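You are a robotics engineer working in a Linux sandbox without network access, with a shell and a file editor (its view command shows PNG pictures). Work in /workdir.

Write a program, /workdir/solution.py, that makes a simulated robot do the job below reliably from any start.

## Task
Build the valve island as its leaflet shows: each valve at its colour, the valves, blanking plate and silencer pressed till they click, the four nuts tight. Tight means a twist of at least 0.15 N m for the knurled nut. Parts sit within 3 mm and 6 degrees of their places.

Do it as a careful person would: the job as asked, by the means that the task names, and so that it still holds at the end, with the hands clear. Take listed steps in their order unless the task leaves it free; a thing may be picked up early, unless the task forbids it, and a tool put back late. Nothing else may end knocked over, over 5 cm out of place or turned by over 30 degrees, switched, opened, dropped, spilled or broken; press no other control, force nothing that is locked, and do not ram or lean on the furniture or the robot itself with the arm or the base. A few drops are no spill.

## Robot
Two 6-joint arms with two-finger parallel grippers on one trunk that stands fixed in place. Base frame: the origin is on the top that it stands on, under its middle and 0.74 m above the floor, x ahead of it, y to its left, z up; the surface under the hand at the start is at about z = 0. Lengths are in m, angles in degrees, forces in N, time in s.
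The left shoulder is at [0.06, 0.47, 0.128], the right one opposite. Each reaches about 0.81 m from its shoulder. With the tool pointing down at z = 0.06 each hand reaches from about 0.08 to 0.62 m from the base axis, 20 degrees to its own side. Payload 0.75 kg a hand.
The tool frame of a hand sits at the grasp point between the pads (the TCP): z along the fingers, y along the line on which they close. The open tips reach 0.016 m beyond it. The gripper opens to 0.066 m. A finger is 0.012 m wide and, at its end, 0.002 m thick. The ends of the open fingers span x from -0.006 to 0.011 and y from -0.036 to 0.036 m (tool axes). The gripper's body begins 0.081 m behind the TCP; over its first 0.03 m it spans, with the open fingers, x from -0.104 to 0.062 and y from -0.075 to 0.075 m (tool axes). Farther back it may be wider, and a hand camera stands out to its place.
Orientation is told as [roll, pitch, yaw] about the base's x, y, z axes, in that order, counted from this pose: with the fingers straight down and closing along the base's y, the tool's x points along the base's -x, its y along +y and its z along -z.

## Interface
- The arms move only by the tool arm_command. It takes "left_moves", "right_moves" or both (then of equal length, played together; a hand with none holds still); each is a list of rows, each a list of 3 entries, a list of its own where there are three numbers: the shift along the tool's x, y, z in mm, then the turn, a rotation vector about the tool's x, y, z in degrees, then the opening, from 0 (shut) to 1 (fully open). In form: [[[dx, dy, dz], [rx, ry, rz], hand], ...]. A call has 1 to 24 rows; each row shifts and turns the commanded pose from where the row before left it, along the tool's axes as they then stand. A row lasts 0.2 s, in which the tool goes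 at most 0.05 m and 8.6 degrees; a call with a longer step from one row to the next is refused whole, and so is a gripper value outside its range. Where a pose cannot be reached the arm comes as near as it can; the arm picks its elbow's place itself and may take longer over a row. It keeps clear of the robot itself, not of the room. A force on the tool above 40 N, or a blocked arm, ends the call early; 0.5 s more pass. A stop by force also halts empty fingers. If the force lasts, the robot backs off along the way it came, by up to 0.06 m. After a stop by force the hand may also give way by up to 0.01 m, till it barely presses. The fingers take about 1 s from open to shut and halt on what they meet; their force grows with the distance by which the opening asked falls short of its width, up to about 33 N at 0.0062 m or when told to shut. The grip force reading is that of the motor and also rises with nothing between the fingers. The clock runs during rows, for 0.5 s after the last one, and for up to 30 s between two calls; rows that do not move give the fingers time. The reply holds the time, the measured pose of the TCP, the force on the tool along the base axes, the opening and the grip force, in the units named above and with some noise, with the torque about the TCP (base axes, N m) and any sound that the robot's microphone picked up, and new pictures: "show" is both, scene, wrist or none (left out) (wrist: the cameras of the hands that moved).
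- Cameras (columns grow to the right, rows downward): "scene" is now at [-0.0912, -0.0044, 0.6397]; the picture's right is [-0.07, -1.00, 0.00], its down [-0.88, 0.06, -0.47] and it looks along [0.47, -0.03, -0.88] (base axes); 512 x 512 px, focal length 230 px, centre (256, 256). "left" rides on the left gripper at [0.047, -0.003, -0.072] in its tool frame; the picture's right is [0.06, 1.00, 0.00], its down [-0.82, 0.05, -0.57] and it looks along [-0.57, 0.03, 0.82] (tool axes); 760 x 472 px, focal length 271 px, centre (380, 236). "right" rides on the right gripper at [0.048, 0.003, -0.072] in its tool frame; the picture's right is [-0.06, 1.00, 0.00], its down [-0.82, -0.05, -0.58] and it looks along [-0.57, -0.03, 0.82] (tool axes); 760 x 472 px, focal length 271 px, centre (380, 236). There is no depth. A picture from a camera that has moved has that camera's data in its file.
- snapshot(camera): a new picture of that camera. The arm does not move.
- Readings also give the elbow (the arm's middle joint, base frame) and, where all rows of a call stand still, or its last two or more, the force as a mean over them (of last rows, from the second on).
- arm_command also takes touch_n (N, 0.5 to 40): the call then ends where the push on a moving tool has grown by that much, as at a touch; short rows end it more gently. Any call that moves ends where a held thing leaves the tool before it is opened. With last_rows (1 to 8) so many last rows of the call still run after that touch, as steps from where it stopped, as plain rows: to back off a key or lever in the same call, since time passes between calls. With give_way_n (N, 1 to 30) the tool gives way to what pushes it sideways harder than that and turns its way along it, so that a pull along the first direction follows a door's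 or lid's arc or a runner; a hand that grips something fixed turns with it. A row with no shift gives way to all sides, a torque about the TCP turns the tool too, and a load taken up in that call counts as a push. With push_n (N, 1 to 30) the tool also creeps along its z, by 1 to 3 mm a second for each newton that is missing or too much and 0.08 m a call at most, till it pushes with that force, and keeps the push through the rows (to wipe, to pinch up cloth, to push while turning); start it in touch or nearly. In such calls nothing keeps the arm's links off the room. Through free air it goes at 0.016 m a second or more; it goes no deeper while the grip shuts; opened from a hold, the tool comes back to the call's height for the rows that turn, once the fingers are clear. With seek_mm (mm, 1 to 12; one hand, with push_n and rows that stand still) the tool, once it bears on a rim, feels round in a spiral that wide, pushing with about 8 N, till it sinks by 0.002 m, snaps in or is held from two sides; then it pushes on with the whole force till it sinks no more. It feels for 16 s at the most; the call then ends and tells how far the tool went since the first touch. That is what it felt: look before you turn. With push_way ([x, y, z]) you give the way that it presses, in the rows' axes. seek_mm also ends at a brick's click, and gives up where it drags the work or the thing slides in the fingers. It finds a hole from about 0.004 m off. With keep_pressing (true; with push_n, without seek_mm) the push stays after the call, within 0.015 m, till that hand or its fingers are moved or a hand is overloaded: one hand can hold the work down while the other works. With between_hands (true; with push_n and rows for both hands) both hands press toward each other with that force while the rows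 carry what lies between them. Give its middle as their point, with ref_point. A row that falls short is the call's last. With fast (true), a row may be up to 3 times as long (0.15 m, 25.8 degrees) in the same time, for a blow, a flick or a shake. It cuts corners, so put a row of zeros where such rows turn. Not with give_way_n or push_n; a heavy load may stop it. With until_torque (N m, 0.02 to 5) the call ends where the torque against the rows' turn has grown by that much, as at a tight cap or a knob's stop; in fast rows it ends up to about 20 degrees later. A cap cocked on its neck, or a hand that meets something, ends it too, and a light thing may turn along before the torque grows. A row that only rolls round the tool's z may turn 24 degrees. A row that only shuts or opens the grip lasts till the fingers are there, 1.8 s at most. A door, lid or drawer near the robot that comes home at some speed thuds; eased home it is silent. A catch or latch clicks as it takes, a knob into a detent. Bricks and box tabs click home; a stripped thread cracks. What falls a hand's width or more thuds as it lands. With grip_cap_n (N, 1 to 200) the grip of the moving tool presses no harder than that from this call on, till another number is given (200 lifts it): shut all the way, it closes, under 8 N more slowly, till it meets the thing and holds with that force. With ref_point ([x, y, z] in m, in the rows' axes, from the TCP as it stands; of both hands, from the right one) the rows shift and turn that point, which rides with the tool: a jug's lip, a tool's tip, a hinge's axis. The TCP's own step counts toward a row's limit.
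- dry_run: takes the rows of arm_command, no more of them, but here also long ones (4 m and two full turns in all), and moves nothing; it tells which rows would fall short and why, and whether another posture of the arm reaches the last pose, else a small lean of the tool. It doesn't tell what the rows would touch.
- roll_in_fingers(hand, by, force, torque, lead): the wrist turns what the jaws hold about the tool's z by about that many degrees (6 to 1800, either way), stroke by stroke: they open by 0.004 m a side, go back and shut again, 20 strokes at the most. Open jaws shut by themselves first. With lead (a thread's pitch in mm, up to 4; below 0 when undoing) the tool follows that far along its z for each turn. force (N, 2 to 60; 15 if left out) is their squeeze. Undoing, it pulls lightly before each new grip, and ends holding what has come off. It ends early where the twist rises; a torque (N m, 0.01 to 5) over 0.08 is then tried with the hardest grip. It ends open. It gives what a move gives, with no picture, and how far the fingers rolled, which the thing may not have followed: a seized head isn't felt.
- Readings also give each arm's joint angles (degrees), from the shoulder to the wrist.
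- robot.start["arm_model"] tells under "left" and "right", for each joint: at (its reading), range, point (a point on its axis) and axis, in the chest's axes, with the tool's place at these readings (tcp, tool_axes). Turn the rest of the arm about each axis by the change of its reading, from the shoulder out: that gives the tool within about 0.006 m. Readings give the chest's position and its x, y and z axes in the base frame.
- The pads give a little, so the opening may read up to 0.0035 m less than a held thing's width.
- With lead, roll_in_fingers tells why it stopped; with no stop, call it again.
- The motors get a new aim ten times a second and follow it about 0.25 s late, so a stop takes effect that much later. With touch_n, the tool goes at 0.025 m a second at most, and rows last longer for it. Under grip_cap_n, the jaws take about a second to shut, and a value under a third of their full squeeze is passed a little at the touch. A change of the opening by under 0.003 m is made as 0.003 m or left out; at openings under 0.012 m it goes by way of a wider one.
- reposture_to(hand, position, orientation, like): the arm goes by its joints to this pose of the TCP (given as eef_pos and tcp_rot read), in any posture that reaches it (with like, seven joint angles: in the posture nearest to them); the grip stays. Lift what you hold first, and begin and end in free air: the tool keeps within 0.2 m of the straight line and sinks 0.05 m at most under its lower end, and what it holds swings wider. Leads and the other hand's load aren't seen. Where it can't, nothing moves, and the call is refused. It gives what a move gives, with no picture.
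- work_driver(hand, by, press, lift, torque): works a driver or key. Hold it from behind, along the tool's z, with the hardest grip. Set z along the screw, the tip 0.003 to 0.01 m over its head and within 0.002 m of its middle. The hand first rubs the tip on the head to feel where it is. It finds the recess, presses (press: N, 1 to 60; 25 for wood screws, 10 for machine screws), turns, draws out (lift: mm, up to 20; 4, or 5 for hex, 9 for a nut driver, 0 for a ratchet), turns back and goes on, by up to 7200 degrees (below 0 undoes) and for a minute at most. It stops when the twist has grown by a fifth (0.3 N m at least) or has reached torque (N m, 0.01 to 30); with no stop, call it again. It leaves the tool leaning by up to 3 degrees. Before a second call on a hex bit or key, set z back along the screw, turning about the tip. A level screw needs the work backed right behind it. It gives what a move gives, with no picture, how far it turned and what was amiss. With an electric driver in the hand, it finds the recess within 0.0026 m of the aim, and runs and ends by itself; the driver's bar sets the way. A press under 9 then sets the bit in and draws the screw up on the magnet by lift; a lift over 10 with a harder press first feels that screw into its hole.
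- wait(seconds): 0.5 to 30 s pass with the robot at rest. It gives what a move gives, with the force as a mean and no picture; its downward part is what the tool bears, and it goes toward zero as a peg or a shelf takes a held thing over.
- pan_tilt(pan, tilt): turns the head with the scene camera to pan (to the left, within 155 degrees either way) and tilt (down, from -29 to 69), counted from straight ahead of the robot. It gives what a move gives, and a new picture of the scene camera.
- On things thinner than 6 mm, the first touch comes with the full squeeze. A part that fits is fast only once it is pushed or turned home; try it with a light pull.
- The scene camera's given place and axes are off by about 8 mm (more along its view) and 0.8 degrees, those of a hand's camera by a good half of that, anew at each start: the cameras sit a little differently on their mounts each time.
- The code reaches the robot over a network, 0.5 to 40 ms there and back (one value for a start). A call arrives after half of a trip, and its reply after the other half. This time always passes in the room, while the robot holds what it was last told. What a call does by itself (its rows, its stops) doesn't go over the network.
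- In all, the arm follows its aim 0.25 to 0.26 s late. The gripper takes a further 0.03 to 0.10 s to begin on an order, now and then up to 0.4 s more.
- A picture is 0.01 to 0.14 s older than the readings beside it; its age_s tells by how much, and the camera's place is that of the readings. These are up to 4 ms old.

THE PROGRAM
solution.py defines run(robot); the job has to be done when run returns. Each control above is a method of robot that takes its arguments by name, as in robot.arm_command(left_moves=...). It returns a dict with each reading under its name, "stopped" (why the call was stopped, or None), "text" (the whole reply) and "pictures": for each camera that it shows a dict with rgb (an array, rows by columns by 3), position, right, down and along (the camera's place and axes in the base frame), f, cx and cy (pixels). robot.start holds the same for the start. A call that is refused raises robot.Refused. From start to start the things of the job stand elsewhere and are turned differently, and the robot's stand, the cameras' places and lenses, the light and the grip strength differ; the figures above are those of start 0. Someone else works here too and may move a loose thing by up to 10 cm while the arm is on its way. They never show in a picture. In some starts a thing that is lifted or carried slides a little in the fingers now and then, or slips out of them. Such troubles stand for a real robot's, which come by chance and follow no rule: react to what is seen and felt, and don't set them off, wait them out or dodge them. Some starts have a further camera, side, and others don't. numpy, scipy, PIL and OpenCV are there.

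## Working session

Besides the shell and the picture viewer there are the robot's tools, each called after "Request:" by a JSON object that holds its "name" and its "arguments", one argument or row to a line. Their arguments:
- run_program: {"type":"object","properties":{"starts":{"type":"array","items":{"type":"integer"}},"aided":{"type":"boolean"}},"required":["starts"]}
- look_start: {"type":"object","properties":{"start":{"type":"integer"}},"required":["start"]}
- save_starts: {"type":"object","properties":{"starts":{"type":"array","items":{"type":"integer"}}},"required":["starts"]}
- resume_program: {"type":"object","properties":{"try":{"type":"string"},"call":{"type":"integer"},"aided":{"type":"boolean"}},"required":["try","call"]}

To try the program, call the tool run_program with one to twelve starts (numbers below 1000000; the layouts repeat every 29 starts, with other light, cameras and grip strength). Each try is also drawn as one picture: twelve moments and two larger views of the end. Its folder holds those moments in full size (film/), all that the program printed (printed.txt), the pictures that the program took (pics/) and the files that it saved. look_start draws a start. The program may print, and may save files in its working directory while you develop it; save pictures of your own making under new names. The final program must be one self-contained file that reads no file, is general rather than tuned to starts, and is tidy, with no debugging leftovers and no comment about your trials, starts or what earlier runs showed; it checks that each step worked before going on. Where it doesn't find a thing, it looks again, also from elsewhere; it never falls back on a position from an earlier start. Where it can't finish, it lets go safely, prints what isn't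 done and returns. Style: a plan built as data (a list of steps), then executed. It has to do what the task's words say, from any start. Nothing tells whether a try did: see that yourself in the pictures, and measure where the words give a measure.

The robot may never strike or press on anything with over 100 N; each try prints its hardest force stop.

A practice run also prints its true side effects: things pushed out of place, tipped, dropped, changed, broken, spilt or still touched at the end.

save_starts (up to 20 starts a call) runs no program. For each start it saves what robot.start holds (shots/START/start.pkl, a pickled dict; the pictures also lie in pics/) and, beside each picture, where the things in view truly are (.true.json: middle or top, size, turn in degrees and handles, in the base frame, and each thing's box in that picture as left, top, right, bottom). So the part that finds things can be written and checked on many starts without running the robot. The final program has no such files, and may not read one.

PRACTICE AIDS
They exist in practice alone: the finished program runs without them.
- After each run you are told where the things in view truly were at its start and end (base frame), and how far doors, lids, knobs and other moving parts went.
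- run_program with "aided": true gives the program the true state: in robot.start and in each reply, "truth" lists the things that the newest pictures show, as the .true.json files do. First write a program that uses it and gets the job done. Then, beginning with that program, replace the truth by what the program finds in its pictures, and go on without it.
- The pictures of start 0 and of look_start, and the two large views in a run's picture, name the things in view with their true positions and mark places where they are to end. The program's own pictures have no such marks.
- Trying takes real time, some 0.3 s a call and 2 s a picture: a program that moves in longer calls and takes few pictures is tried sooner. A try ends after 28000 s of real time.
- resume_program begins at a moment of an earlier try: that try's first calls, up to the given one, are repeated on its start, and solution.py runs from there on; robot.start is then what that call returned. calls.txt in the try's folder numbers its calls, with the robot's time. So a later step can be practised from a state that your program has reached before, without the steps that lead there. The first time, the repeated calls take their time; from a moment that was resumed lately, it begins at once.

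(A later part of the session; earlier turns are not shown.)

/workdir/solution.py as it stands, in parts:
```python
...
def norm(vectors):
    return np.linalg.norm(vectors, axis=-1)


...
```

```bash
cd /workdir && sed -n 1800,2230p solution.py
```

```text
        self.held = None
        for arm in self.arms:
            arm.grip(arm.gap + 8)
            if clearance(arm_balls(arm, arm.joints, arm.gap), self.bodies()) < 20:
                arm.rise(50)
            arm.grip(FULL_GAP)

    def let_go(self):
        """Opens the fingers as far as there is room, and draws them back."""
        arm, self.held = self.holder, None
        arm.grip(best_opening(arm, arm.tool, self.width, self.bodies()) or self.width + 6)
        tool = arm.backed_off(arm.tool, [(60, 0), (45, 15), (25, 25), (0, 25)])
        if arm.reach(tool) is None:
            arm.rise(25)
        else:
            arm.glide(tool)


# ---------------------------------------------------------------- mounting

# Where the fingertips press on a part that has not clicked yet, and how far apart they are for that.
PRESS_POINTS = {**{kind: ((0, 8, 31.5), 16) for kind in VALVES},
                "blanking plate": ((0, 0, 19.5), 14), "silencer": ((0, 0, 53.5), 0)}
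PITCH, FREE_TURNS = 1.25, 5.5  # of the stems' thread, and how far a nut is sure to run on it before it bears
TIGHT, SNUG = 0.35, 0.22  # the twist in N m to which a nut is done up, and the one that will do if the fingers slip
COIL_PLAY = 12  # how far a coil can turn either way on its valve
NUT_GRIP, NUT_OPENING = 20.5, 39.0  # the tool's height over the foot of a nut that it turns, and the gap between grips


def next_shift(misses):
    """Where beside its seat, as that is seen, a part is likeliest to go on after it did not at these places."""
    shifts = lattice(3.6, 0.4, X, Y)
    tried = sum(3 * np.exp(-(norm(shifts - miss) / 1.1) ** 2) for miss in misses)
    return shifts[np.argmin((norm(shifts) / 1.8) ** 2 + tried)]


class Builder(Fitter):
    """Puts the parts on the manifold and makes them fast."""

    def __init__(self, robot):
        super().__init__(robot)
        self.done, self.begun, self.turns = [], set(), {}
        self.head_turns = [(0, 60), (-10, 54), (10, 66)]

    def mount(self, step):
        if step in self.begun and step not in self.mounted and len(list(self.sightings(step))) > 1:
            self.mounted.append(step)
        if step not in self.mounted:
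            self.put_on(step)
        step.finish(self, step)

    def look_at_island(self, view):
        """The island's pose as a hand's picture shows it."""
        shape = self.island.shape
        carried = [Body(self.held.body.shape, self.holder.tool @ self.held.pose)] if self.held else []

        def fitted(where):
            edges = visible_edges(view, Body(shape, where), carried)
            where = sweep(view, where, edges, pose(where[:3, 3]), lattice(7, 0.7, X, Y), Z, (-1, -0.5, 0, 0.5, 1))
            return fit(view, Body(shape, where), [1, 1, 0.5, 0.1, 0.1, 0.5], (3, 2, 2), carried)

        seen = fitted(self.manifold)
        if seen.quality < 0.4:
            poses = [self.manifold @ turn(Z, yaw) for yaw in range(-8, 9, 2)]
            seen = fitted(search(view, shape, poses, 20, carried, cells=80)[0][1])
        if seen.quality < 0.4:
            raise Trouble("the manifold is no longer where it was")
        if apart(seen.pose, self.manifold, [(-150, 0, TOP), (150, 0, TOP)]) > 2.2:
            self.manifold = level(seen.pose)
        return seen.pose

    def look_at_seat(self, step, like):
        """Measures the held part and its seat in one picture; gives the seat's pose."""
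        self.check_grip()
        view = self.holder.view()
        self.look_at_held(view)
        seat = nearest_equivalent(step.kind, self.look_at_island(view) @ pose(step.seat), like)
        return seat

    def offset(self, seat):
        """Where the held part is, counted from its seat."""
        return (inverse(seat) @ self.holder.tool @ self.held.pose)[:3, 3]

    def put_on(self, step):
        """Fetches the part, lets it down onto its seat and gives it the step's first presses there."""
        arm = self.fetch(step)
        seats = self.seats(step)
        tools = np.array(seats) @ inverse(self.held.pose)
        cramped = [room_for(arm, tool, self.width + 8, self.bodies()) < 1.5 for tool in tools]
        costs = np.minimum(strain(arm, tools, step.depth + 12), 500 - slack(backward(arm.shoulder, tools)))
        seat = seats[np.argmin(costs + 50 * np.array(cramped))]
        self.begun.add(step)
        self.turns[step] = 0.0
        for each in self.arms:
            each.clicked = False
        self.carry(seat, step.depth + 8)
        seat = self.look_at_seat(step, seat)
        arm.glide(seat @ pose(Z * (step.depth + 7)) @ inverse(self.held.pose))
        self.feel_for_seat(step, self.look_at_seat(step, seat))
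        self.mounted.append(step)
        self.held = None
        for force in step.presses:
            if not arm.clicked:
                arm.press(force)
        self.let_go()

    def feel_for_seat(self, step, seat):
        """Lets the part down, here and there beside the last try, till it goes as deep as it does without force."""
        def deep_enough(offset):
            """Where the part has twice been stopped higher than it could be, the heights are counted from there."""
            rim = sorted([step.depth] * 2 + [stop[2] for stop in stops])[-2]
            return offset[2] < step.rest + 2.2 + min(rim - step.depth, 2.5)

        def is_on():
            return arm.clicked or deep_enough(self.offset(seat))

        arm, stops = self.holder, []
        for _ in range(12):
            shift = next_shift([stop * [1, 1, 0] for stop in stops if not deep_enough(stop)])
            arm.alight(seat @ pose(shift + Z * (step.depth + 4)) @ inverse(self.held.pose))
            height = np.inf
            while self.offset(seat)[2] < height - 1.5 and not is_on():
                height = self.offset(seat)[2]
                arm.lower(height - step.rest + 5)
                if self.offset(seat)[2] > step.depth - 3.5:
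                    break
            if not is_on():
                seat = self.look_at_seat(step, seat)
            if is_on():
                self.check_grip()
                if not arm.clicked and self.offset(seat)[2] < step.rest - 3.5:
                    raise Trouble(f"the {step.kind} goes down too far")
                return
            stops.append(self.offset(seat))
            arm.rise(max(step.depth + 6 - self.offset(seat)[2], 5))
        arm.failures.append(arm.tool)
        raise Trouble(f"the {step.kind} doesn't go onto its seat")

    def sightings(self, step):
        """By how many degrees a part is turned on its seat, in each of up to four pictures that show it there."""
        point, shape = apply(self.manifold, step.seat), SHAPES[step.kind]
        for count in range(4):
            at_hand = not count and norm(self.holder.tool[:3, 3] - point) < 150
            arm = self.holder if at_hand else self.look_from_above(point, self.arms)
            if arm:
                view = arm.view()
                island = self.look_at_island(view)
                seat, others = island @ pose(step.seat), [self.island_without(step)._replace(pose=island)]
                seen = fit_on_seat(view, Body(shape, seat), others, COIL_PLAY * (step.kind == "coil"))
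                score = seen.quality + presence(view, Body(shape, seen.pose), others)
                if score > 1.1:
                    yield heading(seat[:3, :3].T @ seen.pose[:3, 0])

    def check_in_place(self, step):
        if next(self.sightings(step), None) is None:
            self.mounted.remove(step)
            raise Trouble(f"the {step.kind} is not on its seat")

    def skew(self, coil):
        """By how many degrees a coil is turned, going by most pictures of it; one that is well in line will do."""
        sightings = self.sightings(coil)
        first = next(sightings, None)
        if first is None:
            self.check_in_place(coil)
            return 0.0
        return first if abs(first) < 1.8 else np.median([first, *sightings])

    def square_up(self, coil, skew):
        """Grips a coil that is turned by so many degrees, and turns it into line with its valve."""
        seat, options = self.manifold @ pose(coil.seat), grips("coil")
        ways = ways_to_hold(self.arms, "coil", [seat], self.bodies(), lean=coil.lean)
        keys = [key for key in ways if options[key[1]].steady]
        if not keys:
            raise Trouble("no hand can get at the coil")
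        arm, number = min(keys, key=lambda key: ways[key][0])
        grip, self.width = options[number].pose, options[number].width
        opening = best_opening(arm, seat @ grip, self.width, self.bodies())
        seat = self.come_to(arm, seat @ turn(Z, skew) @ grip, opening) @ pose(coil.seat)
        arm.grip(0)
        arm.glide(seat @ turn(Z, -skew) @ inverse(seat) @ arm.tool)
        arm.relax()
        self.let_go()

    def align(self, coil):
        for allowed in (2, 2.5, 3, 3.5):
            skew = self.skew(coil)
            if abs(skew) < allowed:
                return
            self.square_up(coil, skew)
        raise Trouble("the coil stays askew")

    def fasten(self, step):
        """Tightens a nut, and does so again if the coil under it has to be put right."""
        coil = next(other for other in self.mounted if other.name == step.after)
        for allowed in (3, 3.5, 4, 4.5):
            self.screw_tight(step)
            if abs(self.skew(coil)) < allowed:
                return
            self.ease(step)
            self.align(coil)
        self.screw_tight(step)
        raise Trouble("the coil turns with the nut")

    def come_to(self, arm, tool, opening):
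        """Takes the hand down to a pose at the island, after a look from above; gives the island's pose as seen."""
        self.holder = arm
        arm.grip(opening)
        self.hover(arm, tool, [(0, 45), (0, 25)])
        tool = inverse(self.manifold) @ tool
        island = self.look_at_island(arm.view())
        arm.glide(pose(Z * 8) @ island @ tool)
        arm.alight(island @ tool, 0.9)
        return island

    def come_over(self, point, choices, opening):
        """Takes the fingertips down to a point of the island, with one of these arms and yaws, leaning if need be."""
        tips, bodies, ways = apply(self.manifold, point), self.bodies(), []
        for (arm, yaw), lean in itertools.product(choices, (0, 10, 20, 30)):
            axes = tool_axes(yaw, lean, heading(tips - arm.shoulder[:3, 3]))
            tool = pose(tips - axes @ TIPS, axes)
            if np.isfinite(strain(arm, tool)) and room_for(arm, tool, opening, bodies) > 1:
                ways.append((float(strain(arm, tool)), arm, tool))
        if not ways:
            raise Trouble("no hand can get at the part")
        _, arm, tool = min(ways, key=lambda way: way[0])
        return self.come_to(arm, tool, opening)

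    def click_home(self, step):
        """Presses on the part with the fingertips, harder and harder, unless it has clicked already."""
        if any(arm.clicked for arm in self.arms):
            return
        point, opening = PRESS_POINTS[step.kind]
        yaws = [heading(self.manifold[:3, 1]) + flip for flip in (0, 180)]
        tips = np.add(step.seat, point) + Z * (step.rest + 4)
        self.come_over(tips, list(itertools.product(self.arms, yaws)), opening)
        arm = self.holder
        arm.lower(12)
        for force in (25, 33, 41, 48, 55):
            if not arm.clicked:
                arm.press(force)
        arm.rise(45)
        if not arm.clicked:
            self.check_in_place(step)
            raise Trouble(f"the {step.kind} doesn't click")

    def wrist_room(self, arm, place):
        """The longest run of angles of the last joint through which the upright hand can turn at this place."""
        joints, bodies = backward(arm.shoulder, pose(place, FINGERS_DOWN)), self.surroundings()

        def clear(degrees):
            turned = np.r_[joints[:5], math.radians(degrees)]
            return slack(turned) > 0 and clearance(arm_balls(arm, turned, NUT_OPENING), bodies) > 15

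        runs = [list(run) for free, run in itertools.groupby(range(-155, 156, 5), clear) if free]
        return [(degrees, math.degrees(joints[5]) - degrees) for degrees in max(runs, key=len, default=[])]

    def come_to_nut(self, step):
        """Takes an upright hand to a nut; gives the least and the most angle that the last joint can take there."""
        place = apply(self.manifold, step.seat) + Z * (step.rest + NUT_GRIP)
        rooms = {arm: self.wrist_room(arm, place) for arm in self.arms}
        enough = max(14, *(0.6 * len(room) for room in rooms.values()))
        choices = [(arm, yaw) for arm, room in rooms.items() if len(room) > enough for _, yaw in room[2:-2:3]]
        tips = np.add(step.seat, Z * (self.nut_height(step) + NUT_GRIP - TIPS[2]))
        seat, self.width = self.come_over(tips, choices, NUT_OPENING) @ pose(step.seat), SHAPES["nut"].size[0]
        self.holder.glide(self.round_nut(step, seat))
        return rooms[self.holder][0][0], rooms[self.holder][-1][0]

    def round_nut(self, step, seat):
        """The pose of the hand, turned as it is now, in which it grips the nut."""
        yaw = heading(-self.holder.tool[:3, 0])
        return pose(seat[:3, 3] + Z * (self.nut_height(step) + NUT_GRIP), tool_axes(yaw))

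    def grip_nut(self, step, wrist):
        """Turns the open hand over the nut till its last joint has that angle, centres it and grips."""
        arm = self.holder
        arm.rise(5)
        arm.roll(wrist - arm.wrist)
        seat = self.look_at_nut(step)
        arm.alight(self.round_nut(step, seat), 0.5)
        arm.grip(0)
        if not -4 < arm.gap - self.width < 3:
            self.let_go()
            self.check_in_place(step)
            raise Trouble("the fingers don't find the nut")

    def screw_tight(self, step):
        """Runs the nut down stroke by stroke till it is tight, and is seen to be down on the coil."""
        least, most = self.come_to_nut(step)
        arm = self.holder
        for _ in range(12 * 310 // (most - least) + 3):
            self.grip_nut(step, least)
            tight = self.stroke(step, most)
            arm.relax()
            arm.grip(NUT_OPENING)
            if tight:
                arm.rise(5)
                self.look_at_nut(step)
                if self.nut_height(step) < 3:
                    return self.let_go()
        raise Trouble("the nut turns without getting tight")

    def ease(self, step):
        """Undoes a nut by a part of a turn."""
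        least, most = self.come_to_nut(step)
        self.grip_nut(step, most)
        back = min(120, most - least)
        self.holder.roll(-back, pause=2)
        self.turns[step] -= back / 360
        self.holder.relax()
        self.let_go()

    def nut_height(self, step):
        """How far a nut is above its seat, going by the turns that it has had."""
        return max(step.rest - PITCH * self.turns[step], 0)

    def look_at_nut(self, step):
        """The seat's pose, from where the nut shows above it. A nut that has not followed the turns is counted anew."""
        view, shape = self.holder.view(), SHAPES["nut"]
        island = self.look_at_island(view)
        seat, others = island @ pose(step.seat), [self.island_without(step)._replace(pose=island)]
        edges = visible_edges(view, Body(shape, pose(Z * self.nut_height(step)) @ seat), others, faint=True)
        rough = sweep(view, seat, edges, seat, np.arange(-2, 12, 0.5)[:, None] * Z, Z, [0])
        on_stem = fit(view, Body(shape, rough), [0.05, 0.05, 3, 0.1, 0.1, 0.1], (3, 2), others, traced=edges)
        height = (on_stem.pose - seat)[2, 3]
        if on_stem.quality > 0.4 and height > self.nut_height(step) + 3.5:
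            self.turns[step] = max(step.rest - height, 0) / PITCH
        above = pose(Z * self.nut_height(step))
        rough = sweep(view, above @ seat, edges, seat, lattice(3, 0.5, X, Y), Z, [0])
        nut = fit(view, Body(shape, rough), [1.5, 1.5, 0.05, 0.1, 0.1, 0.1], (3, 2), others, traced=edges)
        return inverse(above) @ nut.pose

    def stroke(self, step, most):
        """Turns the nut, briskly while it is sure to run free and else in small steps; tells whether it got tight."""
        arm, gap, twists = self.holder, self.holder.gap, [0.0]
        brisk = min(most - arm.wrist, 360 * (FREE_TURNS - self.turns[step]))
        while most - arm.wrist > 10 and arm.gap > max(gap - 1.3, self.width - 4):
            before = arm.wrist
            if brisk > 15:
                arm.roll(brisk, until_torque=0.12)
                brisk = 0
            else:
                arm.roll(14 if twists[-1] < 0.13 else 6, pause=3)
                twists.append(arm.twist)
            self.turns[step] += (arm.wrist - before) / 360
            if twists[-1] > TIGHT or sum(twist > SNUG for twist in twists) > 3:
                return True
        return False

    def prepare(self):
        """Finds the manifold, measures the arms on it and takes stock of the table."""
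        view = self.overview()
        self.find_manifold(view)
        self.find_surroundings(view)
        self.measure_arms()
        view = self.overview()
        self.correct_head(view)
        self.find_surroundings(view)
        self.survey(view)

    def start_over(self):
        """Frees the hands and turns the head, to see the table from another side."""
        self.free_hands()
        pan, tilt = self.head_turns[0]
        self.head_turns = self.head_turns[1:] + self.head_turns[:1]
        self.robot.pan_tilt(pan=pan, tilt=tilt)

    def recover(self):
        """Frees the hands after a trouble and takes stock of the table anew."""
        self.free_hands()
        view = self.overview()
        before = self.manifold
        self.find_manifold(view)
        if apart(before, self.manifold, self.island.shape.corners) < 7:
            self.manifold = before
        self.survey(view)


# ---------------------------------------------------------------- the plan

# stage: the leaflet's number for the step; seat: the part's place on the manifold; depth: how far above it the part
# begins to engage; rest: how far above it the part stops without force; lean: how far the hand may lean there;
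# presses: the forces to try before letting go; finish: what makes the part fast; after: the step that it stands on.
Step = namedtuple("Step", "stage name kind seat depth rest lean presses finish after")
COLOURS = ("red", "green", "yellow", "blue")
PLAN = [  # the leaflet's first picture shows the bare manifold
    *(Step(2, f"{c} valve", f"{c} valve", (STATIONS[c], -0.5, TOP), PIN_HEIGHT, 2, 31, (20, 30),
           Builder.click_home, None) for c in COLOURS),
    Step(3, "silencer", "silencer", (*PORT[:2], PORT[2] - 14.5), 14, 2, 61, (20,), Builder.click_home, None),
    Step(3, "blanking plate", "blanking plate", (STATIONS["black"], 0, TOP), PIN_HEIGHT, 2, 31, (),
         Builder.click_home, None),
    *(Step(4, f"{c} coil", "coil", (STATIONS[c], STEM_Y, TOP + BODY_TOP), STEM_TOP - BODY_TOP, 0, 31, (),
           Builder.align, f"{c} valve") for c in COLOURS),
    *(Step(5, f"{c} nut", "nut", (STATIONS[c], STEM_Y, TOP + BODY_TOP + COIL_HEIGHT), 12, 7.5, 16, (),
           Builder.fasten, f"{c} coil") for c in COLOURS),
]
TRIES, ROUNDS = 4, 2  # a step that fails so often in a row gets another round after the others of its stage
SETBACKS = Trouble, ValueError, IndexError  # the last two come of a picture that gives nothing to reckon with


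def attempt(builder, name, action, restore, kind=None):
    """Repeats the action, restoring order before each new try, till it works; tells whether it did."""
    for count in range(TRIES):
        try:
            if count:
                restore()
            action()
            return True
        except (*SETBACKS, builder.robot.Refused) as trouble:
            builder.upset.add(kind)
            print(f"{name}: {trouble}")
    return False


def work_through(builder, plan):
    for _, stage in itertools.groupby(plan, lambda step: step.stage):
        for step in list(stage) * ROUNDS:
            if step not in builder.done and step.after in [None, *(done.name for done in builder.done)]:
                if attempt(builder, step.name, lambda: builder.mount(step), builder.recover, step.kind):
                    builder.done.append(step)
                else:
                    attempt(builder, "clearing the hands", builder.recover, builder.free_hands)


def run(robot):
    builder = Builder(robot)
    if attempt(builder, "getting ready", builder.prepare, builder.start_over):
        work_through(builder, PLAN)
    attempt(builder, "clearing the hands", builder.overview, builder.free_hands)
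    for step in PLAN:
        if step not in builder.done:
            print("Not done:", step.name)
```

```bash
cd /workdir && cat > v/ends.py <<'EOF'
import numpy as np
# start: manifold x y yaw | red green yellow blue valves (x y yaw) | coils (x y yaw) | nuts (x y) | silencer (x y) | plate (x y yaw)
D="""155 305 -44 -87|303 61 -87 305 14 -87 307 -34 -87 309 -82 -88|330 -82 -87 328 -34 -88 322 63 -88 325 14 -87|321 -34 323 -82 319 14 317 62|322 -180|311 -130 -87
156 228 -112 89|224 -218 90 225 -170 89 225 -122 89 226 -74 89|205 -218 89 205 -122 89 206 -73 90 204 -170 89|210 -218 211 -170 212 -74 211 -122|219 24|226 -26 89
157 309 -112 -88|308 -6 -88 310 -54 -88 312 -102 -89 314 -150 -88|333 -149 -86 332 -101 -85 330 -54 -88 329 -6 -88|326 -102 324 -54 322 -6 328 -150|325 -248|315 -198 -88
158 341 -94 -89|342 11 -89 343 -37 -89 344 -85 -89 344 -133 -89|364 -84 -89 363 12 -88 363 -36 -89 365 -133 -90|358 -84 356 12 358 -132 357 -36|354 -230|345 -181 -89
159 220 -121 -54|160 -34 -54 188 -73 -54 217 -112 -54 245 -151 -54|176 -22 -55 204 -62 -55 261 -139 -54 233 -100 -54|228 -104 256 -142 171 -26 200 -65|309 -225|273 -189 -54
160 248 95 177|353 87 177 305 90 177 257 92 177 209 94 177|304 69 176 255 72 177 208 75 175 352 67 178|208 80 352 73 304 76 256 78|111 91|161 96 177
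161 145 -89 -90|148 16 -91 148 -32 -91 148 -80 -91 148 -128 -90|168 -128 -91 168 -32 -91 169 16 -91 168 -80 -91|162 -80 162 -32 162 -128 162 16|155 -226|147 -176 -90
162 289 18 -87|286 123 -87 288 76 -87 291 28 -87 294 -20 -87|306 125 -87 314 -19 -87 309 77 -86 311 29 -87|302 76 308 -19 300 124 305 28|308 -118|297 -68 -86
163 244 68 39|160 4 39 197 34 39 234 64 39 272 95 39|259 110 38 185 49 39 222 80 38 147 20 38|226 75 263 106 151 15 188 45|343 163|309 125 39
164 322 -92 -90|325 14 -90 325 -34 -90 325 -82 -90 325 -130 -90|345 -82 -90 345 14 -89 346 -34 -90 345 -130 -91|339 -82 339 -34 339 14 339 -130|333 -228|325 -178 -90
165 278 110 -12|176 135 -12 223 125 -12 270 115 -11 317 105 -12|180 155 -12 226 145 -12 273 135 -13 320 124 -12|226 138 320 119 272 129 179 148|414 93|364 95 -12
166 382 -49 -72|351 52 -72 366 6 -72 381 -39 -72 397 -85 -72|386 13 -71 401 -33 -73 371 58 -72 416 -78 -72|395 -35 410 -80 364 56 380 11|435 -175|412 -130 -71
167 214 16 -90|217 122 -90 217 74 -90 217 26 -90 217 -22 -90|237 121 -91 237 -22 -90 237 25 -91 236 73 -90|231 -22 231 26 231 74 231 122|225 -120|217 -70 -90
168 204 -91 -103|232 11 -104 221 -36 -104 210 -83 -103 198 -129 -104|240 -40 -104 252 6 -104 218 -134 -105 229 -87 -104|223 -86 234 -39 245 7 212 -133|184 -227|187 -176 -103
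169 220 97 -136|298 169 -136 263 135 -136 229 102 -136 194 68 -136|243 87 -135 277 121 -136 208 53 -137 311 154 -135|238 92 204 58 307 159 273 125|130 -6|160 35 -136
170 247 3 170|350 -18 170 303 -10 170 256 -2 171 208 6 171|253 -22 169 300 -30 170 346 -38 170 206 -14 170|300 -24 206 -7 253 -16 348 -32|110 15|161 15 170"""
S=np.array([-110,-62,-14,34.]); off=np.array([4,3.3])
want=np.vstack([np.c_[S,S*0-.3],np.c_[S,S*0+19.9],np.c_[S,S*0+14],[[132,8]],[[82,0]]])+off
for line in D.split('\n'):
    m,v,c,n,s,p=[np.array(x.split(),float) for x in line.split('|')]
    a=np.radians(m[3]); R=np.array([[np.cos(a),-np.sin(a)],[np.sin(a),np.cos(a)]])
    v,c,n=v.reshape(4,3),c.reshape(4,3),n.reshape(4,2); L=lambda x:(x[...,:2]-m[1:3])@R; srt=lambda x:x[np.argsort(x[:,0])]
    got=np.vstack([L(v),srt(L(c)),srt(L(n)),L(s),L(p)])
    print(int(m[0]),'max off %.1f mm'%np.linalg.norm(got-want,axis=1).max(),'max turn',np.abs((np.r_[v[:,2],c[:,2],p[2]]-m[3]+180)%360-180).max())
EOF
python v/ends.py; python -c "import solution" && grep -nE "open\(|pickle|import os|truth|# dev" solution.py; cmp solution.py final_084.py && echo "final = tested"
```

```text
155 max off 1.8 mm max turn 1.0
156 max off 2.1 mm max turn 1.0
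157 max off 0.9 mm max turn 3.0
158 max off 1.4 mm max turn 1.0
159 max off 1.7 mm max turn 1.0
160 max off 1.9 mm max turn 2.0
161 max off 1.6 mm max turn 1.0
162 max off 1.5 mm max turn 1.0
163 max off 0.9 mm max turn 1.0
164 max off 0.8 mm max turn 1.0
165 max off 1.5 mm max turn 1.0
166 max off 2.1 mm max turn 1.0
167 max off 1.6 mm max turn 1.0
168 max off 1.9 mm max turn 2.0
169 max off 1.5 mm max turn 1.0
170 max off 1.4 mm max turn 1.0
final = tested
```

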